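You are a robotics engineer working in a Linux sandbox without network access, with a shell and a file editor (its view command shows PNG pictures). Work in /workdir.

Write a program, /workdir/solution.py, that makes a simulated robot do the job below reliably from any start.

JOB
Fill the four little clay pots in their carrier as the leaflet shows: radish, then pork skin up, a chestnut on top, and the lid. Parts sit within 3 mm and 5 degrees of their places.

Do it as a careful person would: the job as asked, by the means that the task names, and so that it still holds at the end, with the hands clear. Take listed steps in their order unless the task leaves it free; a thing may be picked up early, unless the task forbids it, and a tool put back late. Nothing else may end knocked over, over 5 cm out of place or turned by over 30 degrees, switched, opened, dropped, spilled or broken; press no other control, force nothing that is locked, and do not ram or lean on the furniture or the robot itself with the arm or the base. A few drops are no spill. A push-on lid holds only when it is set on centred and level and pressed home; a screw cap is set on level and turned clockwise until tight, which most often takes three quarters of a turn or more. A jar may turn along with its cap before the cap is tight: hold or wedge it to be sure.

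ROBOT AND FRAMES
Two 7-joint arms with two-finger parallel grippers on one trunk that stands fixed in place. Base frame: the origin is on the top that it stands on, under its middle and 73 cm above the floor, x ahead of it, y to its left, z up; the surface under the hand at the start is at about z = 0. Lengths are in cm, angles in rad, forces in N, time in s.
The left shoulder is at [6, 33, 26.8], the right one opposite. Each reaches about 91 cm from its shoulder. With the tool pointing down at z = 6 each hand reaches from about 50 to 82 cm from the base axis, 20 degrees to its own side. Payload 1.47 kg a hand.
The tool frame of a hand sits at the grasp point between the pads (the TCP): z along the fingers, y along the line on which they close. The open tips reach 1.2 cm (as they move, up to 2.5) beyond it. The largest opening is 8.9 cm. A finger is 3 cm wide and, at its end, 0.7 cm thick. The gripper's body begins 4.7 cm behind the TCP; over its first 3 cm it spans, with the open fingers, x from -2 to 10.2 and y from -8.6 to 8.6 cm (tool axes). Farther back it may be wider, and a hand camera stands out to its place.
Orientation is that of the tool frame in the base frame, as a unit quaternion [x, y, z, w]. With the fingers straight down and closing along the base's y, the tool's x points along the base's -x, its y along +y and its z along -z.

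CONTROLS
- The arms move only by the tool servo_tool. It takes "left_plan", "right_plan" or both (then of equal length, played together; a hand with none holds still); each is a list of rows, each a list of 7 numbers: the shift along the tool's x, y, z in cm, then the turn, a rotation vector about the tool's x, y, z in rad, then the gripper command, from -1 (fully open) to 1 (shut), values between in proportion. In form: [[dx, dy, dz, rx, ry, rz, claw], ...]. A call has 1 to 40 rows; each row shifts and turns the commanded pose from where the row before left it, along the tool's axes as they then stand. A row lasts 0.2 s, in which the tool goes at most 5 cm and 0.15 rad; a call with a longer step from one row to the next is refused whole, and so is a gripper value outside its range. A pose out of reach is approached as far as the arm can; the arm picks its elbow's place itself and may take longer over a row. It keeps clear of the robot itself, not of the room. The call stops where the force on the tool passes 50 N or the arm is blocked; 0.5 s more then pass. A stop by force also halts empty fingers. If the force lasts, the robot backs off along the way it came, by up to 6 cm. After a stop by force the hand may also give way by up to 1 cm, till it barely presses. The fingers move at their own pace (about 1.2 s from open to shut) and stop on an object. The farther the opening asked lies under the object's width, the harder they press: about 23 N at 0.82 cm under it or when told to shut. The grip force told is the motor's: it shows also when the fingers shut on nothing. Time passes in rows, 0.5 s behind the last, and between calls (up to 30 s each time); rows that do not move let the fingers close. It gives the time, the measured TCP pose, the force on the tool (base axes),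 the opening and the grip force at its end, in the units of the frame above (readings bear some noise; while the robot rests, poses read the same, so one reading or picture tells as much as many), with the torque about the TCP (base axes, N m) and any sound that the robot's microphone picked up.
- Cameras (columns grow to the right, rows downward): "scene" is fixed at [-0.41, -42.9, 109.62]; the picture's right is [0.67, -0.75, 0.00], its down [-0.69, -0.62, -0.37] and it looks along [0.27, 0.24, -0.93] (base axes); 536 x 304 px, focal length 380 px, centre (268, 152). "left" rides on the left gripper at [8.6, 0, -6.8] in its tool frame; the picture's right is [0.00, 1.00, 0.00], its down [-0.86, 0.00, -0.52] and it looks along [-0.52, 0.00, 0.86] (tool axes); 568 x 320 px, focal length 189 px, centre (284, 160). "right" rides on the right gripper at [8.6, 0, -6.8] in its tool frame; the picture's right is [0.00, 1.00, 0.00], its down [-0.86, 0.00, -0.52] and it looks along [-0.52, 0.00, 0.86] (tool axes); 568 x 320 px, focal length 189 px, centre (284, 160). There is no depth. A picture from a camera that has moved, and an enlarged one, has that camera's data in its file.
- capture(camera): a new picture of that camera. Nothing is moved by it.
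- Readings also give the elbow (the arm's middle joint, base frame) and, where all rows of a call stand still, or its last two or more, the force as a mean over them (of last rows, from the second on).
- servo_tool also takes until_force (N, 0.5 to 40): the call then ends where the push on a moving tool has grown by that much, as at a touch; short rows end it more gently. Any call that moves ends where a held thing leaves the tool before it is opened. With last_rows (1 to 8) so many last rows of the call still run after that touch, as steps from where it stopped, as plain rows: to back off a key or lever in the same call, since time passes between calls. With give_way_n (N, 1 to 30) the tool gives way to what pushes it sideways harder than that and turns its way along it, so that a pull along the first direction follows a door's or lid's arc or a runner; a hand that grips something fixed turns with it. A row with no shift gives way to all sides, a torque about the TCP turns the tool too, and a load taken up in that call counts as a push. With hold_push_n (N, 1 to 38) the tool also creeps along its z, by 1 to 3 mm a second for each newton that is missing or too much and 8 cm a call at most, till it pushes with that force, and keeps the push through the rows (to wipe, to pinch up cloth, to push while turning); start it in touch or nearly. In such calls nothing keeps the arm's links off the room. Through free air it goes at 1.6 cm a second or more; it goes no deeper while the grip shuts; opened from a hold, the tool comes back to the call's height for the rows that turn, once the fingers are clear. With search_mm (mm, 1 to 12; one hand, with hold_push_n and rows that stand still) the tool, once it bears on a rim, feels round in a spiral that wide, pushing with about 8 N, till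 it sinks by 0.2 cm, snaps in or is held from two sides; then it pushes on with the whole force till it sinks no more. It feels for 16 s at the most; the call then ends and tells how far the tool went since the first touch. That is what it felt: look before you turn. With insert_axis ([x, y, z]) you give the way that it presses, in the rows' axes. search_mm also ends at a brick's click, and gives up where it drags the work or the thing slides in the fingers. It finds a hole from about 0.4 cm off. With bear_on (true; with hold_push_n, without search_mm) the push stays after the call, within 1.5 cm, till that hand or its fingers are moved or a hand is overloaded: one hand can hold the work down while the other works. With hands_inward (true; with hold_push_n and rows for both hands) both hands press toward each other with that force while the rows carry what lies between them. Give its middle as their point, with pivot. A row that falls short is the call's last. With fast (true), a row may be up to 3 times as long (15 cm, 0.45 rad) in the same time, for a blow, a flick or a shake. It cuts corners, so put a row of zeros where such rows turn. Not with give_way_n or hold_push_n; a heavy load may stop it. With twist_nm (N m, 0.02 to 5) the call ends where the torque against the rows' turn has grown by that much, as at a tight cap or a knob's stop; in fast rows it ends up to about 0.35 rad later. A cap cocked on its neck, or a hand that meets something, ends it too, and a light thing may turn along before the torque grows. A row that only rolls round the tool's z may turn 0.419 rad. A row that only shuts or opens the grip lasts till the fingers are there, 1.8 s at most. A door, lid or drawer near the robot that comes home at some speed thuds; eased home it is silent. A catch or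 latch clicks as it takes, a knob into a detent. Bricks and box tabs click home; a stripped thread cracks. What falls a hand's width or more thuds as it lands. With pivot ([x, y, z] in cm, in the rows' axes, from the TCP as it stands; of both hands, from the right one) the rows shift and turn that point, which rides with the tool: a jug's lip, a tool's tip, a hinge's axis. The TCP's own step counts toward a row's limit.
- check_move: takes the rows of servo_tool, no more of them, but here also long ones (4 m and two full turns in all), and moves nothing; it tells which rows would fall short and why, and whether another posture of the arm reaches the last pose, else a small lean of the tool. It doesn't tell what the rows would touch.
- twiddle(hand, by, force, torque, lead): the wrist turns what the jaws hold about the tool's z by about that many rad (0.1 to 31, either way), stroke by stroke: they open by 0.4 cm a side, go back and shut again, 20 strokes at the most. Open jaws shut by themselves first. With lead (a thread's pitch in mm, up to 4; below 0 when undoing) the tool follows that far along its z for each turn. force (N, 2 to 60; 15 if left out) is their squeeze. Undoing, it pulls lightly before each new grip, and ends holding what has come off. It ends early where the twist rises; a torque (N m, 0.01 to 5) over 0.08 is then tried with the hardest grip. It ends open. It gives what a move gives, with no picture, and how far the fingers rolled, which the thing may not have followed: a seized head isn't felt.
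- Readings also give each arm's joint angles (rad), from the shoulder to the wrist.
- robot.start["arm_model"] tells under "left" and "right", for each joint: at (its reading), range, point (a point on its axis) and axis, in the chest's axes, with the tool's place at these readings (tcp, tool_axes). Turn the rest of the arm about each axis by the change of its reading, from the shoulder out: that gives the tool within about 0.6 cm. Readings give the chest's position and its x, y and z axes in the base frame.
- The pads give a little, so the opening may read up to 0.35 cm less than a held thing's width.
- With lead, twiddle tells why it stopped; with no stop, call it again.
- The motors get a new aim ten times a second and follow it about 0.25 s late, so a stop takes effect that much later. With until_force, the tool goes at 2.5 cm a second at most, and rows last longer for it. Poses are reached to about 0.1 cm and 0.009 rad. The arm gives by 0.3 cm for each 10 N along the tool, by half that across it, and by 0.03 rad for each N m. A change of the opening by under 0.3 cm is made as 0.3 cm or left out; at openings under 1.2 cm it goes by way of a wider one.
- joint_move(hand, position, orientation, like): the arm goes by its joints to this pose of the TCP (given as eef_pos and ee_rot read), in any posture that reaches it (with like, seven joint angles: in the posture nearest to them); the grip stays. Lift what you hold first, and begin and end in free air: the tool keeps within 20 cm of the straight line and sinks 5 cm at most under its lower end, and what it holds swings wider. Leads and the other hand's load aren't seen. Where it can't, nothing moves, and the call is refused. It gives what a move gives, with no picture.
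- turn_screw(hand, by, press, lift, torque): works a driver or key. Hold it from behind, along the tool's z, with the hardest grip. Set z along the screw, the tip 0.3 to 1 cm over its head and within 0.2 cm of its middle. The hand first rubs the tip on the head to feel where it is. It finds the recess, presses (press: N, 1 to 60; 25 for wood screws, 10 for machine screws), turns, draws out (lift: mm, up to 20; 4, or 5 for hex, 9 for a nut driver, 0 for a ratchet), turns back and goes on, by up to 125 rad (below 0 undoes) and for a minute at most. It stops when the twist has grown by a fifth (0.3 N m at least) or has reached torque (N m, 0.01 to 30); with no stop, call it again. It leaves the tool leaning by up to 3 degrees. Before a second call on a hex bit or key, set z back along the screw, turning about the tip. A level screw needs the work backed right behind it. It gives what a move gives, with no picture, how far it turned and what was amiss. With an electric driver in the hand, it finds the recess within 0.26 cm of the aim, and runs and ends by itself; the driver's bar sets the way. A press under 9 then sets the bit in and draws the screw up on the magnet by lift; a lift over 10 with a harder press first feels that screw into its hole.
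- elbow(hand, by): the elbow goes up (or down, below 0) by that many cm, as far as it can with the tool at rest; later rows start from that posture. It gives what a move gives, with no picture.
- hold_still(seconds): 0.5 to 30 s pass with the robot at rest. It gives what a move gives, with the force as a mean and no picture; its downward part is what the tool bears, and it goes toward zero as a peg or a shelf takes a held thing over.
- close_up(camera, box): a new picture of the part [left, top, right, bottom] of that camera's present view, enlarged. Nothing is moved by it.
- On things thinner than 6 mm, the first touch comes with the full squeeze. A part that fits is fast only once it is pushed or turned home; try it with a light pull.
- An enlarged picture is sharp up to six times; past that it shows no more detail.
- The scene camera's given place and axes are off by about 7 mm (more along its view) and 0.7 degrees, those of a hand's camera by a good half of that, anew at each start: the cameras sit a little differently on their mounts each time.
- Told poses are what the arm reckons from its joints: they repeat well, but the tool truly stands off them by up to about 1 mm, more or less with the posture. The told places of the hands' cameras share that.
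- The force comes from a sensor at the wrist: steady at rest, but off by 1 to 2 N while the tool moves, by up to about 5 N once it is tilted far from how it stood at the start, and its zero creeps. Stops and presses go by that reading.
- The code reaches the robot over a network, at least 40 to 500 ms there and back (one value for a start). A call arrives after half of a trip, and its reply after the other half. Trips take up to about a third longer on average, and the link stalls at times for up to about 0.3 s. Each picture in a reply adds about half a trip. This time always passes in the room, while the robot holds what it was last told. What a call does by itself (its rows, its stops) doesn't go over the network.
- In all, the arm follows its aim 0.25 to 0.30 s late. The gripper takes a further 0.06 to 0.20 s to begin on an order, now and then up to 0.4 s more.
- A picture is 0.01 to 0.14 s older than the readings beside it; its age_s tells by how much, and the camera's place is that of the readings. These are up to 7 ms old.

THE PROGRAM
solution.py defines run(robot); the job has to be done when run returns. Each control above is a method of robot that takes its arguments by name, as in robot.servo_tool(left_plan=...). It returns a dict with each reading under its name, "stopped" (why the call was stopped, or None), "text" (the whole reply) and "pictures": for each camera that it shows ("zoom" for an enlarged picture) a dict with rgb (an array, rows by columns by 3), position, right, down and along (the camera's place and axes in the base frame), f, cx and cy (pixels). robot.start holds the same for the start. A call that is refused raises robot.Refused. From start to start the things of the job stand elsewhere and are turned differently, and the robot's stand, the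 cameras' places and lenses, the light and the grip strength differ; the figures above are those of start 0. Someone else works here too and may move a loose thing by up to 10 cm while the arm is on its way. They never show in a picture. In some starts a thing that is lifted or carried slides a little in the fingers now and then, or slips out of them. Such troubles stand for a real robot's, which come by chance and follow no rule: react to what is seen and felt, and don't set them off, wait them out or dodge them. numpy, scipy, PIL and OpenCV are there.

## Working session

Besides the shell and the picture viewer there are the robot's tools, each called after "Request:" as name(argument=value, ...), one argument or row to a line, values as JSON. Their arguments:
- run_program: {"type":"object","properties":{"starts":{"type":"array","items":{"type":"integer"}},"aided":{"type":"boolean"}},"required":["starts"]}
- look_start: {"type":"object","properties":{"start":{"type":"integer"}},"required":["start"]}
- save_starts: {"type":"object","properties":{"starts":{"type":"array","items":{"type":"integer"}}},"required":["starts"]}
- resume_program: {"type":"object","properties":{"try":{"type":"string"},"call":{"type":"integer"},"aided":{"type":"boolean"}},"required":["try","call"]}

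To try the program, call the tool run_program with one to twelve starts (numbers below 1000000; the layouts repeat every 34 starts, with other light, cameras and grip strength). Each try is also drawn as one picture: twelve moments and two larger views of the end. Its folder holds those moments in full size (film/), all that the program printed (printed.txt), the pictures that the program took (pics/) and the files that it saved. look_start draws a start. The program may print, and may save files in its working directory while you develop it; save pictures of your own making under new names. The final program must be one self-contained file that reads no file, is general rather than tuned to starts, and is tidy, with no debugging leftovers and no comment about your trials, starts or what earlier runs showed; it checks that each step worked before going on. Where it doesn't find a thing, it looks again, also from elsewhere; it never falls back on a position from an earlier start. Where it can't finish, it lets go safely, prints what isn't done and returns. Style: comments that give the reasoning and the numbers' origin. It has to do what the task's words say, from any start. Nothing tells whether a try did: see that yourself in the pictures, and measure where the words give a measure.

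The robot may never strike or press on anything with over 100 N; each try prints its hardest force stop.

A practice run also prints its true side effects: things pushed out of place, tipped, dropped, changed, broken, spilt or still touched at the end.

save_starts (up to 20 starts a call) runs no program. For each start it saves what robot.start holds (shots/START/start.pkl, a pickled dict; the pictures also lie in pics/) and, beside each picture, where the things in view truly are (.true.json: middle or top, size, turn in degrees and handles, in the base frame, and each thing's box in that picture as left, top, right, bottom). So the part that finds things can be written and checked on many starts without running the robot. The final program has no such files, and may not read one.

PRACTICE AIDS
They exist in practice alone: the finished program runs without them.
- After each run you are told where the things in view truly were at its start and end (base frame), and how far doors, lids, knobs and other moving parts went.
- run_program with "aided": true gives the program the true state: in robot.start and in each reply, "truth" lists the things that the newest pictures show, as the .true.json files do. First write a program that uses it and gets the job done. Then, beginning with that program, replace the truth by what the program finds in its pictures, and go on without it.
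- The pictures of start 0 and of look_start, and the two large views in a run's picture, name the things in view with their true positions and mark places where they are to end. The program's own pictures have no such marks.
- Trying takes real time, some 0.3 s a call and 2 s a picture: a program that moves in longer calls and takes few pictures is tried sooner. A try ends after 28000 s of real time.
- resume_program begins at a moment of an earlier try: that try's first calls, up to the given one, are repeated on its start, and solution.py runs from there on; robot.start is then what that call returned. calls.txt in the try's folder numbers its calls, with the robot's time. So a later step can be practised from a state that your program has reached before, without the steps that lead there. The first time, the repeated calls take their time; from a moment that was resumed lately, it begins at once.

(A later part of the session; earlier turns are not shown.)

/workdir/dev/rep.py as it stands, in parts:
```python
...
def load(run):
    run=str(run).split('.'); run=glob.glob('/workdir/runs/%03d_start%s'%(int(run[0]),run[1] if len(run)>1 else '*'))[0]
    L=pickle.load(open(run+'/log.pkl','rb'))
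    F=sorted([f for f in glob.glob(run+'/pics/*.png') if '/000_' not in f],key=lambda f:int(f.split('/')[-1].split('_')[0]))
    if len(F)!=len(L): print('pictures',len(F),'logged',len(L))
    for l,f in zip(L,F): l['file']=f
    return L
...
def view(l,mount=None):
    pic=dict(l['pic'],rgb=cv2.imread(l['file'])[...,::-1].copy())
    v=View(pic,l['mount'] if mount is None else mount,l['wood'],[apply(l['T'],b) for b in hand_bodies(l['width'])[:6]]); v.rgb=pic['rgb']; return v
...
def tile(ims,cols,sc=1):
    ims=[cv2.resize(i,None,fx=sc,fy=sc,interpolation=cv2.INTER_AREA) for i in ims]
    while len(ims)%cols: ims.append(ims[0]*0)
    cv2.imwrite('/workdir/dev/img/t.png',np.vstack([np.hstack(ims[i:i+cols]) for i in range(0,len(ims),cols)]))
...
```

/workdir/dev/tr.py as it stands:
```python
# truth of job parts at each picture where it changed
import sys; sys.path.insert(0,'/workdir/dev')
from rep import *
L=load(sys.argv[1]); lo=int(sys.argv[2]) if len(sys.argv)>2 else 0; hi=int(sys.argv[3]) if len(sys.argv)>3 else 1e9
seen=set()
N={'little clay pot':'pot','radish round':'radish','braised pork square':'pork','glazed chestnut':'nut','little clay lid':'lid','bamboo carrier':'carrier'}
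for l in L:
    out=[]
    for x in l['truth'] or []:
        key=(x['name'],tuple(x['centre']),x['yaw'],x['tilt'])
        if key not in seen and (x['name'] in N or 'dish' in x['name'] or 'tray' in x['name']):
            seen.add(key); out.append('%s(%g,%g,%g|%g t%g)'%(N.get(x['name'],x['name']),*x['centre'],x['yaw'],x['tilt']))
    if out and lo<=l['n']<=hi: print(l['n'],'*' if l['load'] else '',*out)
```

Request:
resume_program(
  try="022_start3",
  call=330,
  aided=true,
)

```text
start 3: the program ran to its end; ended at 618 s after 129 calls; force stops 0; side effects: none; picture: runs/023_start3/film.png
truly, at the start (base frame, cm): bamboo carrier middle [28.7, -21.0, 1.0], turned -86.0 degrees; little clay pot middle [23.3, -1.0, 3.1], turned 14.0 degrees; radish round middle [48.0, 13.3, 1.3], turned -90.0 degrees; braised pork square middle [48.3, -20.7, 1.8], turned -89.0 degrees; glazed chestnut middle [23.4, -62.6, 1.4], turned -91.0 degrees; little clay lid middle [31.3, -50.5, 1.9], turned 106.0 degrees; little clay pot middle [15.7, 14.3, 3.1], turned 75.0 degrees; radish round middle [48.0, 6.1, 1.3], turned -90.0 degrees; braised pork square middle [47.9, -27.3, 1.8], turned -99.0 degrees; glazed chestnut middle [29.3, -62.8, 1.4], turned -41.0 degrees; little clay pot middle [36.2, -1.9, 3.1], turned -6.0 degrees; radish round middle [48.0, -1.1, 1.3], turned -90.0 degrees; braised pork square middle [47.5, -33.9, 1.8], turned -91.0 degrees; glazed chestnut middle [35.3, -62.8, 1.4], turned 9.0 degrees; little clay lid middle [33.3, -38.5, 1.9], turned -80.0 degrees; little clay pot middle [35.0, 12.1, 3.1], turned 6.0 degrees
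truly, at the end (base frame, cm): bamboo carrier middle [28.7, -21.0, 1.0], turned -86.0 degrees; little clay pot middle [34.2, -25.8, 4.1], turned 93.0 degrees; radish round middle [33.5, -15.5, 2.4], turned -125.0 degrees; braised pork square middle [23.1, -16.2, 4.4], turned -86.0 degrees; little clay lid middle [31.3, -50.5, 1.9], turned 106.0 degrees; little clay pot middle [33.5, -15.4, 4.1], turned 93.0 degrees; radish round middle [34.2, -25.7, 2.4], turned -124.0 degrees; braised pork square middle [23.8, -26.4, 4.4], turned -84.0 degrees; glazed chestnut middle [29.3, -62.8, 1.4], turned -41.0 degrees; little clay pot middle [23.1, -16.0, 4.1], turned 94.0 degrees; radish round middle [23.1, -16.1, 2.4], turned -125.0 degrees; braised pork square middle [36.8, -1.1, 1.3], turned 90.0 degrees; glazed chestnut middle [35.3, -62.8, 1.4], turned 9.0 degrees; little clay lid middle [33.3, -38.5, 1.9], turned -80.0 degrees; little clay pot middle [23.8, -26.6, 4.1], turned -86.0 degrees; radish round middle [23.7, -26.4, 2.4], turned -119.0 degrees
end | real 228 s
```

```bash
cd /workdir && cut -c1-260 runs/023_start3/log.txt;  python3 dev/tr.py 23.3 340 420 | cut -c1-200; python3 - <<'E'
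import sys; sys.path.insert(0,'dev')
from rep import *
L=load('23.3'); tile([view(l).rgb[...,::-1] for l in L[-8:]],4,0.85)
E
```

```text
pot pot(34.12,-25.75,1.06|-87 t0 s0.85) pot(34.19,-25.78,1.07|-86 t0 s0.93)
  seen radish(34.10,-25.74,1.60|-89 t0 s1.00) moved [ 0.16 -0.08] turned 0.0
drag radish (0.4, 0) 0 hold touch True [ 0.    0.02 -0.02] [0.7, 0.0, 0.2]
   end [ 0.37  0.   -0.01] [0.0, -0.8, 2.7]  right_elbow: [6.71, -42.09, 55.1] right joints allow a turn about the tool's z of: [1.222, -5.411] chest position: [-0.01, -0.01, 26.8] chest axes: [[1.0, 0.0, 0.0], [0.0, 1.0, 0.0], [0.0, 0.0, 1.0]]
pot pot(34.19,-25.78,1.07|-86 t0 s0.85) pot(34.19,-25.76,1.08|-86 t0 s0.91)
  seen radish(34.46,-25.74,1.60|-92 t0 s1.00) moved [ 0.36 -0.01] turned -3.2
drag radish (-0.4, 0.3) 0 0.05 touch True [-0.02  0.01  0.  ] [0.3, -0.2, 0.0]
   end [-0.26  0.31  0.01] [1.2, -1.1, 2.9] 
pot pot(34.19,-25.76,1.08|-86 t0 s0.85) pot(34.20,-25.73,1.07|-86 t0 s0.91)
  seen radish(34.14,-25.45,1.60|-90 t0 s1.00) moved [-0.32  0.29] turned 1.7
drag radish (0, -0.3) 0 0.12 touch True [-0.01  0.   -0.01] [0.2, 0.2, 0.2]
   end [ 0.1  -0.23  0.01] [1.0, 1.3, 2.3] 
pot pot(34.20,-25.73,1.07|-86 t0 s0.85) pot(34.19,-25.74,1.08|-86 t0 s0.91)
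  seen radish(34.17,-25.69,1.60|-87 t0 s1.00) moved [ 0.04 -0.24] turned 3.4
pot pot(23.74,-26.58,1.05|-86 t0 s0.86) pot(23.73,-26.58,1.06|-86 t0 s0.94)
  seen pork(23.73,-26.53,3.10|-85 t0 s0.85) moved [-0.   -0.01] turned -0.4
drag pork (0.4, 0) 0 hold touch True [ 0.02 -0.03 -0.08] [0.2, 0.3, 0.8]
   end [ 0.44  0.04 -0.08] [-1.9, 0.4, 5.2] lbow: [-8.51, -48.31, 47.9] right joints allow a turn about the tool's z of: [1.396, -5.236] chest position: [-0.01, -0.01, 26.8] chest axes: [[1.0, 0.0, 0.0], [0.0, 1.0, -0.0001], [0.0, 0.0001, 1.0]]
pot pot(23.73,-26.58,1.06|-86 t0 s0.86) pot(23.78,-26.57,1.05|-86 t0 s0.94)
  seen pork(24.18,-26.46,3.10|-84 t0 s0.85) moved [0.44 0.08] turned 0.4
drag pork (-0.4, 0.3) 10 hold touch True [ 0.04 -0.   -0.08] [0.1, -0.1, 0.3]
   end [-0.3   0.41 -0.08] [1.2, -1.1, 3.7] right_elbow: [-8.4, -48.98, 47.29] right joints allow a turn about the tool's z of: [1.571, -5.236] chest position: [-0.01, -0.01, 26.8] chest axes: [[1.0, 0.0, 0.0], [0.0, 1.0, 0.0], [0.0, 0.0, 1.0]]
pot pot(23.78,-26.57,1.05|-86 t0 s0.86) pot(23.74,-26.57,1.06|-86 t0 s0.94)
  seen pork(23.85,-26.11,3.10|-75 t0 s0.86) moved [-0.33  0.35] turned 9.0
drag pork (0, -0.3) -10 0.1 touch True [-0.01 -0.01 -0.07] [0.2, 0.3, 0.3]
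   end [-0.02 -0.25 -0.04] [-0.4, -0.4, 2.9] 
pot pot(23.74,-26.57,1.06|-86 t0 s0.86) pot(23.74,-26.56,1.07|-86 t0 s0.94)
  seen pork(23.75,-26.38,3.10|-83 t0 s0.87) moved [-0.1  -0.27] turned -7.9
examine pork(48.00,-34.57,0.48|-86 t0 s0.77) pork(47.57,-33.94,0.49|-91 t0 s0.81)
True
touch False True 3.33 4.8
True
touch True [0.02 0.09 2.33]
[{'name': 'braised pork square', 'centre': [37.1, -1.5, 1.7], 'size': [3.4, 3.4, 2.6], 'yaw': -6.0, 'tilt': 90, 'foot_top_z': [0.0, 3.4]}]
True
touch False True 3.33 4.4
True
touch True [0.13 0.1  2.25]
[{'name': 'braised pork square', 'centre': [36.8, -1.1, 1.3], 'size': [3.4, 3.4, 2.6], 'yaw': 90.0, 'tilt': 180, 'foot_top_z': [0.0, 2.6]}]
end
real {'check_move': 9, 'servo_tool': 198, 'close_up': 15, 'elbow': 1} cpu 4
pictures 19 logged 18
346  pot(34.2,-25.8,4.1|94 t0) radish(34.5,-25.8,2.4|-124 t0)
357  radish(34.1,-25.5,2.4|-124 t0)
368  radish(34.2,-25.7,2.4|-124 t0)
382  pork(24.2,-26.5,4.4|-86 t0) pot(23.8,-26.6,4.1|-86 t0)
393  pork(23.9,-26.1,4.4|-76 t0)
404  pork(23.8,-26.4,4.4|-84 t0)
pictures 19 logged 18
```

```bash
cd /workdir; ls; ls dev dev/src; wc -l dev/src/*; cat dev/build.sh; cat dev/src/a_shapes.py
```

```text
dev
pics
runs
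shots
solution.py
start0
dev:
_res.py
build.sh
cal0.py
cal1.py
cal2.py
col.py
debug.py
ed.py
exp_drag.py
exp_go.py
exp_nut.py
exp_post.py
exp_survey.py
feat.py
g.py
img
layouts.txt
lib0.py
mkresume.py
mont.py
montage.py
mount0.pkl
mount1.pkl
nut.npy
nut.py
plotlay.py
prof.py
rep.py
shape.py
slides.py
sol.py
src
st.py
t1.py
t2.py
t3.py
tr.py
tri.py
vis0.py

dev/src:
a_shapes.py
b_vision.py
c_motion.py
d_job.py
  204 dev/src/a_shapes.py
  393 dev/src/b_vision.py
  318 dev/src/c_motion.py
  502 dev/src/d_job.py
 1417 total
#!/bin/bash
# usage: build.sh [final|dev] [extra]
cd /workdir/dev
cat src/*.py > sol.py
if [ "$1" = final ]; then cp sol.py ../solution.py; else cat sol.py $2 debug.py > ../solution.py; fi
python3 -c "import ast;ast.parse(open('../solution.py').read())"
"""Fill four clay pots in their carrier as the leaflet shows.

The order is the leaflet's: the pots into the recesses with their ears in line,
then radish, pork (skin up, square to the carrier), chestnuts and lids.

Only the hand cameras are used.  A wide picture says roughly where things are;
the known shape of a thing is then fitted to its outline in enlarged pictures:
before it is picked up, while it is held, and after it has been set down.
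Lengths are in cm, angles in rad, poses are 4 x 4 matrices in the base frame.
"""
import itertools
from dataclasses import dataclass
from functools import lru_cache

import cv2
import numpy as np
from scipy.ndimage import gaussian_filter1d
from scipy.optimize import least_squares
from scipy.spatial import ConvexHull
from scipy.spatial.transform import Rotation

PI = np.pi


class Setback(Exception):
    """A step did not work out; the scene is looked at afresh and the step tried again."""


# ---------------------------------------------------------------- geometry

def turn(vector):
    return Rotation.from_rotvec(vector).as_matrix()


def turn_vector(R):
    return Rotation.from_matrix(R).as_rotvec()


def about_z(angle):
    c, s = np.cos(angle), np.sin(angle)
    return np.array([[c, -s, 0], [s, c, 0], [0, 0, 1]])


def pose(place=(0, 0, 0), R=np.eye(3)):
    T = np.eye(4)
    T[:3, :3], T[:3, 3] = R, place
    return T


def apply(T, points):
    return np.asarray(points) @ T[:3, :3].T + T[:3, 3]


def inverse(T):
    return pose(-T[:3, :3].T @ T[:3, 3], T[:3, :3].T)


def raised(T, height):
    return pose((0, 0, height)) @ T


def wrap(angle, period=2 * PI):
    return (angle + period / 2) % period - period / 2


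def yaw_of(T):
    """The turn about the vertical that is left when the tilt is taken out."""
    return np.arctan2(T[1, 0] - T[0, 1], T[0, 0] + T[1, 1])


def tilt_of(T):
    return np.arccos(np.clip(T[2, 2], -1, 1))


def norm(vectors):
    return np.linalg.norm(vectors, axis=-1)


def apart(A, B):
    """Level distance between two poses."""
    return norm(A[:2, 3] - B[:2, 3])


def grid(*axes):
    return np.stack(np.meshgrid(*axes, indexing="ij"), -1).reshape(-1, len(axes)).astype(float)


def ring(radius, z, count=48):
    a = np.arange(count) * 2 * PI / count
    return np.stack([radius * np.cos(a), radius * np.sin(a), np.full(count, float(z))], 1)


def lathe(*profile):
    return np.vstack([ring(radius, z) for radius, z in profile])


def square(half, corner, z):
    """A level square with rounded corners."""
    arc = ring(corner, z, 24)[:7] + [half - corner, half - corner, 0]
    return np.vstack([arc @ about_z(k * PI / 2).T for k in range(4)])


# ---------------------------------------------------------------- the things

@dataclass(eq=False)
class Kind:
    """A shape, with its origin under its middle, and the way to hold it.

    Sizes were measured in enlarged pictures and by the width of the jaws.
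    """
    name: str
    colour: str
    solids: list            # convex bodies, the main one first
    marks: list = ()        # edges that show inside the outline
    period: float = 0       # it looks the same after this turn; 0 for a round thing
    seat: float = 0         # height of its foot when in place
    grips: tuple = ()       # yaws of the hand against the thing; none for a round thing
    touch: float = 0        # height above its foot at which the pads take it
    depth: float = 0        # how far beyond the TCP that point lies on the pads
    width: float = 0        # the jaws' reading when it is held
    opening: float = 0      # the openings asked: to go round it, to hold it, to let it go
    squeeze: float = 0
    release: float = 0

    def __post_init__(self):
        self.points = np.vstack(self.solids)
        self.height = self.points[:, 2].max()
        self.radius = norm(self.solids[0][:, :2]).max()
        self.middle = np.array([0, 0, self.solids[0][:, 2].max() / 2])


# The recesses lie 10.4 apart, 3.7 in radius and 1 deep, in a board 21.2 square and 2 thick.
RECESSES = grid((5.2, -5.2), (5.2, -5.2), (0,))
CARRIER = Kind("carrier", "bamboo", [square(10.6, 1.2, 2.0)],
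               [ring(3.7, 2.0) + place for place in RECESSES], period=PI / 2)

# The ears span 9.4, more than the jaws open: the pads stay 45 degrees or more away from them.
EAR = np.vstack([grid((3.7, 4.5), (-0.9, 0.9), (4.85, 5.05)), grid((3.7, 4.7), (-0.7, 0.7), (4.85, 5.05)),
                 grid((3.7, 4.5), (-0.7, 0.7), (4.7, 5.2))])
POT = Kind("pot", "clay",
           [lathe((3.0, 0), (3.37, 0.8), (3.8, 2.2), (3.98, 6.09), (3.89, 6.2)), EAR, EAR * (-1, 1, 1)],
           [ring(3.52, 6.15)], period=PI, seat=1.0,
           grips=np.radians([0, 180, 20, 200, -20, 160, 40, 220, -40, 140]),
           touch=5.6, depth=0, width=7.87, opening=8.9, squeeze=0, release=8.9)

# Food is held 0.2 under its width, which the motor tells as 4 to 7 N.
RADISH = Kind("radish", "white", [lathe((1.95, 0), (2.1, 0.15), (2.1, 1.35), (1.95, 1.5))],
              seat=1.6, touch=1.15, depth=2.0, width=4.19, opening=5.4, squeeze=4.0, release=4.6)

PORK = Kind("pork", "skin",
            [np.vstack([square(1.43, 0.39, 0), square(1.7, 0.58, 0.6),
                        square(1.67, 0.62, 2.37), square(1.44, 0.54, 2.66)])],
            period=PI / 2, seat=3.1, grips=np.radians([0, 90, 180, 270]),
            touch=1.5, depth=1.9, width=3.3, opening=4.4, squeeze=3.12, release=3.8)

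# The hull of a chestnut lying on its flat side with its tip along x, in tenths of a mm.
# Its width has a minimum at each grip listed, so the jaws do not turn it as they close.
CHESTNUT = Kind("chestnut", "gold", [np.array([
    [23, 57, 0], [-68, 50, 3], [30, -59, 6], [-47, -80, 8], [-18, 139, 22], [14, 131, 22],
    [-70, 124, 28], [91, -57, 30], [-122, -60, 30], [-153, 8, 34], [-125, 89, 35], [103, 62, 42],
    [133, -15, 54], [-82, -117, 56], [-12, -133, 58], [127, -41, 61], [135, 26, 64],
    [22, 139, 65], [-159, 30, 74], [-130, -97, 87], [117, 54, 92], [-48, -141, 94],
    [-152, -40, 101], [-91, -126, 104], [110, -72, 108], [44, 128, 110], [92, -88, 119],
    [23, -131, 120], [119, -35, 123], [-114, 101, 125], [-135, 54, 134], [-4, 135, 135],
    [-43, -132, 146], [-98, 104, 147], [-38, 121, 161], [93, -3, 167], [-81, -98, 168],
    [-118, 0, 173], [66, -50, 173], [59, 43, 178], [-51, -90, 180], [-97, 14, 192],
    [-58, 65, 194], [-34, -20, 204]]) / 100],
    period=2 * PI, seat=5.7, grips=np.radians([-43, 137, 20, 200, -82, 98]),
    touch=0.9, depth=1.9, width=2.7, opening=3.6, squeeze=2.7, release=3.3)

# The lid's plug, 0.6 tall, has about 1 mm of play in the pot's bore.  It is held by its knob.
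LID = Kind("lid", "clay",
           [lathe((3.4, 0), (4.0, 0.62), (4.02, 0.9), (3.0, 1.45), (1.0, 2.0)),
            lathe((0.6, 2.5), (0.95, 2.9), (0.95, 3.45), (0.7, 3.7))],
           seat=6.6, touch=3.2, depth=1.6, width=1.88, opening=3.6, squeeze=0, release=3.2)

STEPS = [POT, RADISH, PORK, CHESTNUT, LID]


@dataclass(eq=False)
class Thing:
    kind: Kind
    T: np.ndarray
    score: float = 0        # how well it matched the pictures, 0 to 1
    support: float = 0      # how many edge points of the pictures it explains

    @property
    def middle(self):
        return apply(self.T, self.kind.middle)


def hand_bodies(width):
    """The hand as convex bodies in the tool frame: pads, their backs, links, housing, camera."""
    tip = np.interp(width, (0, 3, 4.2, 5.8, 8, 8.9), (2.45, 2.5, 2.39, 2.2, 1.58, 1.25))
    y = width / 2
    finger = [grid((-1.55, 1.55), (y, y + 0.7), (tip - 4.1, tip)),
              grid((-0.9, 0.9), (y, y + 1.35), (tip - 4.1, tip - 0.85)),
              np.vstack([grid((-1.55, 1.55), (y, y + 1.6), (tip - 4.0,)),
                         grid((-1.55, 1.55), (2.5, min(y + 5, 8.6)), (tip - 7.4, -8))])]
    return finger + [body * (1, -1, 1) for body in finger] + [
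        grid((-2.2, 3.9), (-5.3, 5.3), (-15, -4.7)),
        grid((3.9, 11.3), (-2.2, 2.2), (-11, -6.3)),
        grid((-5.9, -2.2), (-3, 3), (-13, -8)),
        grid((-5, 5), (-5, 5), (-32, -15))]
```

```bash
cd /workdir; cat dev/src/b_vision.py
```

```text
# ---------------------------------------------------------------- pictures

def ramp(values, zero, one):
    return np.clip((values - zero) / (one - zero), 0, 1)


def sample(image, pixels):
    """Interpolated values of an image at an array of (column, row) pairs."""
    flat = pixels.reshape(-1, 2).astype(np.float32)
    padded = np.resize(flat, (len(flat) // 1024 + 1, 1024, 2))   # remap takes small sides only
    values = cv2.remap(image, padded, None, cv2.INTER_LINEAR, borderMode=cv2.BORDER_REPLICATE)
    tail = image.shape[2:]
    return values.reshape((-1,) + tail)[:len(flat)].reshape(pixels.shape[:-1] + tail)


def tones(rgb):
    """Redness, blueness and lightness as log ratios: a colour cast only shifts them."""
    r, g, b = np.moveaxis(np.log(rgb.astype(np.float32) + 6), -1, 0)
    return np.stack([r + b - 2 * g, b - r, g], -1)


class View:
    """A picture with its camera.  `mount` corrects the camera's told place and axes."""

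    def __init__(self, picture, mount, wood, hand=()):
        rgb = np.asarray(picture["rgb"])
        self.size = np.array(rgb.shape[1::-1])
        self.focal = picture["f"]
        self.centre = np.array([picture["cx"], picture["cy"]]) - 0.5
        axes = np.stack([picture["right"], picture["down"], picture["along"]], 1)
        self.told = pose(picture["position"], Rotation.from_matrix(axes).as_matrix())
        self.set_mount(mount)
        self.roots = np.sqrt(rgb.astype(np.float32))     # evens out the grain of light and dark
        self.tones = cv2.GaussianBlur(tones(rgb), (0, 0), 0.8) - np.float32(wood)
        self.colours = self.classify()
        self.free = np.ones(rgb.shape[:2], np.float32)   # 0 where the hand hides the scene
        for body in hand:
            self.paint(self.free, body, 0.1)

    def classify(self):
        """Likelihood maps.  Against the wood of the top, (red, blue, light) are about:
        clay (0.4, 0, -0.6), skin (0.55, -0.1, -0.7), radish (0, 0.33, 0.45),
        chestnut (-0.1, -0.35, 0), bamboo (-0.11, 0, 0.1), tray (0.05, 0.9, -0.3)."""
        red, blue, light = np.moveaxis(self.tones, -1, 0)
        pale = ramp(blue, 0.1, 0.22) * ramp(blue, 0.7, 0.55) * ramp(red, 0.28, 0.16)
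        return {"clay": ramp(red, 0.14, 0.28),
                "skin": ramp(red, 0.08, 0.25) * ramp(blue, 0.7, 0.5),
                "white": pale * ramp(light, -0.6, -0.1),
                "gold": ramp(red, 0.22, 0.08) * ramp(blue, 0.2, -0.15),
                "bamboo": ramp(red, 0.0, -0.12) * ramp(blue, 0.25, 0.1),
                "tray": ramp(blue, 0.5, 0.7)}

    def set_mount(self, mount):
        self.camera = self.told @ pose(mount[:3], turn(mount[3:]))

    def local(self, points):
        return (points - self.camera[:3, 3]) @ self.camera[:3, :3]

    def project(self, points):
        q = self.local(points)
        return self.centre + self.focal * q[..., :2] / np.maximum(q[..., 2:], 0.05)

    def scale(self, points):
        """Pixels to the cm at these points."""
        return self.focal / np.maximum(self.local(points)[..., 2], 0.05)

    def sees(self, pixels, free=None):
        inside = ((pixels > 2) & (pixels < self.size - 3)).all(-1)
        return inside & (sample(self.free if free is None else free, pixels) > 0.9)

    def paint(self, mask, body, margin=0.0):
        """Clears the mask where a convex body shows."""
        body = body[self.local(body)[:, 2] > 0.5]
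        if len(body) >= 3:
            hull = cv2.convexHull(np.clip(self.project(body), -2e4, 2e4).astype(np.int32))
            cv2.fillConvexPoly(mask, hull, 0)
            edge = min(margin * self.scale(body.mean(0)), 20)
            cv2.polylines(mask, [hull], True, 0, int(2 * edge) + 2)

    def free_of(self, others, thing):
        """The mask of where a thing is hidden neither by the hand nor by nearer things."""
        mask, eye = self.free.copy(), self.camera[:3, 3]
        for other in others:
            holds_it = other.kind is POT and norm((other.middle - thing.middle)[:2]) < 2.5
            if other is thing or other.kind is CARRIER:
                continue
            if holds_it and thing.kind is not LID:
                bore = np.ones_like(mask)
                self.paint(bore, apply(other.T, np.vstack([ring(3.5, 6.2), ring(3.5, 7.5)])))
                mask *= 1 - bore
            elif thing.kind is POT and norm((other.middle - thing.middle)[:2]) < 2.5 \
                    and other.kind is not LID:
                continue
            elif thing.kind is CARRIER or norm(other.middle - eye) < norm(thing.middle - eye):
                for solid in other.kind.solids:
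                    self.paint(mask, apply(other.T, solid), 0.1)
        return mask


# ---------------------------------------------------------------- rough matching

COMPASS = ring(1, 0, 12)[:, :2]
# Shadows change the lightness far more than the hue, so lightness counts for little.
TONE_WEIGHTS = np.float32([1.0, 0.8, 0.3])


def match(kind, R, places, view, free=None):
    """For each place: how well the shape, turned by R, fits a patch of its own colour
    with a rim of another (0 to 1), and which share of its outline is in sight."""
    body = kind.solids[0]
    body = body[::4] if len(body) > 60 else body
    pixels = view.project(places[:, None] + body @ R.T)
    corners = np.take_along_axis(pixels, (pixels @ COMPASS.T).argmax(1)[..., None], 1)
    rim = np.concatenate([corners, (corners + np.roll(corners, 1, 1)) / 2], 1)
    middle = rim.mean(1, keepdims=True)
    out = rim - middle
    gap = np.maximum(1.6, 0.3 * view.scale(places))[:, None, None]
    step = gap * out / (norm(out)[..., None] + 1e-6)
    inner, outer = rim - step, rim + step
    seen = view.sees(inner, free) & view.sees(outer, free)
    colour = view.colours[kind.colour]
    change = norm((sample(view.tones, inner) - sample(view.tones, outer)) * TONE_WEIGHTS)
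    own = (sample(colour, inner) + sample(colour, middle + 0.45 * out)) / 2
    value = own * (1 - np.exp(-(change / 0.22) ** 2))
    return (value * seen).sum(1) / np.maximum(seen.sum(1), 1), seen.mean(1)


def match_views(kind, R, places, views, masks=None):
    """`match` over several views, each weighted by how much of the thing it shows."""
    total, weight = np.zeros(len(places)), np.zeros(len(places))
    for view, free in zip(views, masks or [None] * len(views)):
        value, seen = match(kind, R, places, view, free)
        share = seen * (seen > 0.3)
        total, weight = total + value * share, weight + share
    return total / np.maximum(weight, 0.6), weight


def best_placing(views, probes, candidates):
    """The (x, y, yaw) at which probe points show what they should.
    A probe is (points, function from a view to an image, weight)."""
    c, s = np.cos(candidates[:, 2:]), np.sin(candidates[:, 2:])
    total = np.zeros(len(candidates))
    for points, image_of, weight in probes:
        x, y, z = points.T
        world = np.stack([candidates[:, :1] + c * x - s * y, candidates[:, 1:2] + s * x + c * y,
                          z + 0 * c], -1).astype(np.float32)
        values, count = 0, 0
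        for view in views:
            pixels = view.project(world)
            seen = view.sees(pixels)
            values = values + (sample(image_of(view), pixels) * seen).sum(1)
            count = count + seen.sum(1)
        # What is out of sight counts against a candidate.
        enough = np.maximum(count, 0.7 * len(points))
        total += weight * (values + (weight < 0) * (enough - count)) / enough
    return candidates[total.argmax()], total.max()


# ---------------------------------------------------------------- fine fitting

def outline(kind, T, view, free, spacing=0.35):
    """Points of the shape (own frame) on its visible edges, and their outward pixel normals."""
    bodies = list(kind.solids) + list(kind.marks)
    shown = [view.project(apply(T, body)).astype(np.float32) for body in bodies]
    hulls = [cv2.convexHull(pixels, returnPoints=False)[:, 0] for pixels in shown]
    scale = view.scale(apply(T, kind.middle))
    found = []
    for i, (body, pixels, a) in enumerate(zip(bodies, shown, hulls)):
        b = np.roll(a, -1)
        sides = pixels[b] - pixels[a]
        ends = np.r_[0, np.cumsum(norm(sides))]
        count = int(np.clip(ends[-1] / scale / spacing, 54, 96))
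        at = (np.arange(count) + 0.5) * ends[-1] / count
        k = np.clip(np.searchsorted(ends, at) - 1, 0, len(a) - 1)
        share = ((at - ends[k]) / np.maximum(norm(sides[k]), 1e-6))[:, None]
        spots = pixels[a[k]] + share * sides[k]
        normals = sides[k][:, ::-1] * (1, -1) / np.maximum(norm(sides[k]), 1e-6)[:, None]
        normals *= np.sign(np.sum(normals * (spots - spots.mean(0))))
        keep = view.sees(spots, free)
        for j in range(len(kind.solids)):
            if i != j and i < len(kind.solids) and not (kind is LID and i == 1):
                other = shown[j][hulls[j]]
                keep &= [cv2.pointPolygonTest(other, (float(u), float(v)), True) < -0.05 * scale
                         for u, v in spots]
        points = body[a[k]] + share * (body[b[k]] - body[a[k]])
        found.append((points[keep], normals[keep], np.full(keep.sum(), i)))
    return [np.concatenate(column) for column in zip(*found)]


def find_edges(view, colour, pixels, normals, reach):
    """Along each normal, the offset in pixels of the likeliest edge, and whether there is one."""
    steps = np.arange(-np.ceil(reach) - 4, np.ceil(reach) + 4.1, 1.0 if reach > 8 else 0.5)
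    pitch = steps[1] - steps[0]
    lines = pixels[:, None] + steps[:, None] * normals[:, None]
    across = normals[:, None, ::-1] * (1, -1)
    profile = np.mean([sample(view.roots, lines + k * across) for k in (-2, -1, 0, 1, 2)], 0)
    slope = norm(gaussian_filter1d(profile, 1 / pitch, axis=1, order=1, mode="nearest")) / pitch
    # An edge with the thing's colour inside and another outside beats a shadow's edge.
    own = view.colours[colour]
    shift = 3 * normals[:, None]
    value = np.sqrt(slope) * (0.6 + sample(own, lines - shift) * (1 - sample(own, lines + shift)))
    peak = (slope >= np.roll(slope, 1, 1)) & (slope >= np.roll(slope, -1, 1)) & (slope > 0.08)
    value *= peak * (abs(steps) <= reach) * (1 - 0.3 * (steps / reach) ** 2)
    k = np.clip(value.argmax(1), 1, len(steps) - 2)
    rows = np.arange(len(k))
    a, b, c = slope[rows, k - 1], slope[rows, k], slope[rows, k + 1]
    between = np.clip(0.5 * (a - c) / np.minimum(a - 2 * b + c, -1e-9), -0.5, 0.5)
    return steps[k] + pitch * between, value[rows, k] > 0


def fit(thing, views, masks, freedom, reaches=(0.5, 0.3, 0.2, 0.12, 0.1), axes=np.eye(3)):
    """Moves a shape till its outline lies on the pictures' edges.

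    `freedom` holds the expected errors of the first guess: three shifts and three turns
    along `axes`.  The score is the share of the outline that ends within 0.6 mm of an edge.
    """
    kind, centre = thing.kind, thing.middle

    def moved(x):
        R = turn(axes @ x[3:])
        return pose(centre - R @ centre + axes @ x[:3], R) @ thing.T

    x, freedom = np.zeros(6), np.asarray(freedom, float)
    for reach in reaches:
        T = moved(x)
        nudged = [moved(x + 1e-3 * e) for e in np.eye(6)]
        slopes, gaps, tolerances, total = [], [], [], 0
        for view, free in zip(views, masks):
            points, normals, _ = outline(kind, T, view, free)
            if len(points) == 0:
                continue
            scale, pixels = view.scale(apply(T, kind.middle)), view.project(apply(T, points))
            offsets, ok = find_edges(view, kind.colour, pixels, normals, max(reach * scale, 2))
            slope = [np.sum((view.project(apply(N, points)) - pixels) * normals, 1) for N in nudged]
            slopes.append(np.stack(slope, 1)[ok] / scale / 1e-3)
            gaps.append(offsets[ok] / scale)
            tolerances.append(np.full(ok.sum(), max(0.06, 0.8 / scale)))
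            total += len(points)
        if total < 12:
            return Thing(kind, T, 0.0)
        J, gap, step = np.vstack(slopes), np.concatenate(gaps), np.zeros(6)
        for width in (reach, reach / 2, reach / 4, reach / 4):
            # Neighbouring edge points err together, so each counts as good to 0.1 only.
            weight = 1 / (1 + ((gap - J @ step) / width) ** 2) / 0.1 ** 2
            step = np.linalg.solve((J.T * weight) @ J + np.diag(freedom ** -2),
                                   (J.T * weight) @ gap - x / freedom ** 2)
        x = x + step
        miss = (gap - J @ step) / np.concatenate(tolerances)
        support = np.exp(-miss ** 2).sum()
    return Thing(kind, moved(x), support / max(total, 30), support)


ON_A_SURFACE = (1, 1, 0.15, 0.004, 0.004, 0.3)
ANY_WAY = (1, 1, 1, 0.1, 0.1, 0.3)


def spun(thing, angle):
    """The same thing turned about its own upright axis."""
    return Thing(thing.kind, thing.T @ pose(R=about_z(angle)))


def refit(guess, views, masks, freedom, shift=0.5, swing=0.2):
    """The best fit from first guesses round a pose: gloss can fool the search by colour."""
    shifts = np.vstack([np.zeros(3), ring(shift, 0, 6)])
    fits = [fit(spun(Thing(guess.kind, pose(s) @ guess.T), a), views, masks, freedom, (0.3, 0.2, 0.12))
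            for s in shifts for a in ((0, swing, -swing) if guess.kind.period else (0,))]
    return fit(max(fits, key=lambda t: t.score), views, masks, freedom, (0.12, 0.1))


def locate(guess, views, masks, spread=2.0):
    """The pose of a thing that lies within `spread` of a guess, at any yaw."""
    kind = guess.kind
    steps = np.linspace(-spread, spread, 17)
    places = guess.T[:3, 3] + grid(steps, steps, (0,))
    turns = np.arange(0, kind.period, PI / 12) if kind.period else [0]
    tried = [spun(guess, a).T[:3, :3] for a in (turns if kind is PORK else [0])]
    values = np.array([match_views(kind, R, places, views, masks)[0] for R in tried])
    i, j = np.unravel_index(values.argmax(), values.shape)
    if values[i, j] < 0.15:
        return Thing(kind, guess.T, 0.0)
    thing = fit(Thing(kind, pose(places[j], tried[i])), views, masks, ON_A_SURFACE)
    if kind is POT:     # clay where the ears are, none just beside them
        ears, beside = (apply(thing.T, grid((-4.45, 4.45), ys, (4.95,))) for ys in ((-0.6, 0, 0.6), (-1.3, 1.3)))

        def clay(points, angle):
            R = thing.T[:3, :3] @ about_z(angle) @ thing.T[:3, :3].T
            points = thing.T[:3, 3] + (points - thing.T[:3, 3]) @ R.T
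            return sum(np.mean(sample(view.colours["clay"], view.project(points))
                               * view.sees(view.project(points))) for view in views)

        angle = max(np.arange(0, PI, 0.03), key=lambda a: clay(ears, a) - clay(beside, a))
        thing = fit(spun(thing, angle), views, masks, ON_A_SURFACE, (0.35, 0.25))
    if kind is CHESTNUT:
        thing = max((fit(spun(thing, a), views, masks, ON_A_SURFACE, (0.3, 0.15))
                     for a in turns), key=lambda t: t.support)
    return fit(thing, views, masks, ON_A_SURFACE, (0.2, 0.12, 0.1))


def fit_mount(views, carrier):
    """The camera's error on its mount, from pictures of the empty carrier taken all round.
    Gives the mount, the carrier's pose and the share of hole edges that agree with both."""
    def unpack(x):
        for view in views:
            view.set_mount(x[:6])
        return pose((x[6], x[7], 0), about_z(x[8]))

    x = np.r_[np.zeros(6), carrier.T[:2, 3], yaw_of(carrier.T)]
    # The mount is said to be off by about 4 mm and 0.4 degrees.
    prior = np.array([0.5, 0.5, 0.5, 0.008, 0.008, 0.008])
    starts = []
    for view in views:      # each picture finds the holes by itself, wherever the mount puts them
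        view.set_mount(x[:6])
        near = grid(*[np.arange(-2, 2.1, 0.2) + at for at in x[6:8]], x[8] + np.arange(-3, 4) / 50)
        (cx, cy, yaw), _ = best_placing([view], carrier_probes([False] * 4), near)
        rough = Thing(CARRIER, pose((cx, cy, 0), about_z(yaw)))
        starts.append(fit(rough, [view], [view.free], (1, 1, 1, 0.01, 0.01, 0.1)).T)
    for reach in (0.15, 0.1, 0.1):
        marks = []
        for view, T in zip(views, starts):
            points, normals, part = outline(CARRIER, T, view, view.free)
            pixels = view.project(apply(T, points))
            scale = view.scale(T[:3, 3])
            offsets, ok = find_edges(view, "bamboo", pixels, normals, max(reach * scale, 2))
            ok &= part > 0
            marks.append((points[ok], normals[ok], (pixels + offsets[:, None] * normals)[ok], scale))

        def misses(x):
            T = unpack(x)
            return np.concatenate(
                [np.sum((view.project(apply(T, points)) - found) * normals, 1) / scale
                 for view, (points, normals, found, scale) in zip(views, marks)]
                + [0.03 * x[:6] / prior])

        x = least_squares(misses, x, loss="soft_l1", f_scale=0.03).x
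        starts = [unpack(x)] * len(views)
    return x[:6], starts[0], np.mean(abs(misses(x)) < 0.06)


def carrier_probes(filled):
    """Bamboo inside its edge and none outside; a dark rim in each empty recess, else a pot."""
    def colour(name):
        return lambda view: view.colours[name]

    def light(view):
        return np.clip(view.tones[..., 2], -0.7, 0.6) + 0.7

    def border(half):
        side = grid((half,), np.linspace(-8, 8, 5), (2,))
        return np.vstack([side @ about_z(k * PI / 2).T for k in range(4)])

    def rings(radius, z, wanted):
        return [ring(radius, z, 8) + place for place, f in zip(RECESSES, filled) if f == wanted]

    probes = [(border(9.9), colour("bamboo"), 1), (border(11.4), colour("bamboo"), -1)]
    if any(filled):
        probes.append((np.vstack(rings(3.6, 7.2, True)), colour("clay"), 0.5 * sum(filled)))
    if not all(filled):
        weight = 0.5 * (4 - sum(filled))
        probes += [(np.vstack(rings(4.1, 2, False)), light, weight),
                   (np.vstack(rings(3.3, 2, False)), light, -weight)]
    return probes


# The leaflet stands behind the trays: 41.5 wide, leaning back by 30 degrees, 26.4 high.
LEAFLET_HALF, LEAFLET_TOP, LEAFLET_RUN = 20.75, 26.4, 0.565


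def leaflet_probes():
    """White margin just inside its foot and lower sides, none just outside them."""
    def frame(inset):
        z = np.array([1.5, 3, 4.5])
        foot = grid((0,), np.linspace(-19, 19, 14), (0,))
        foot += (inset * 0.5, 0, inset * 0.87) if inset > 0 else (inset, 0, 0)
        sides = [np.stack([LEAFLET_RUN * z, 0 * z + s * (LEAFLET_HALF - inset), z], 1)
                 for s in (1, -1)]
        return foot, np.vstack(sides)

    def paper(view):
        return view.colours["white"]

    return [(points, paper, np.sign(inset)) for inset in (0.7, -0.9) for points in frame(inset)]


def wood_tones(view):
    """The colour of the bare top, which fills most of the space before the robot."""
    pixels = view.project(grid(np.arange(14, 46), np.arange(-50, 50), (0,)))
    values = sample(view.tones, pixels[view.sees(pixels)])
    wood = np.median(values, 0)
    for _ in range(3):
        wood = np.median(values[norm((values - wood) * TONE_WEIGHTS) < 0.25], 0)
    return wood
```

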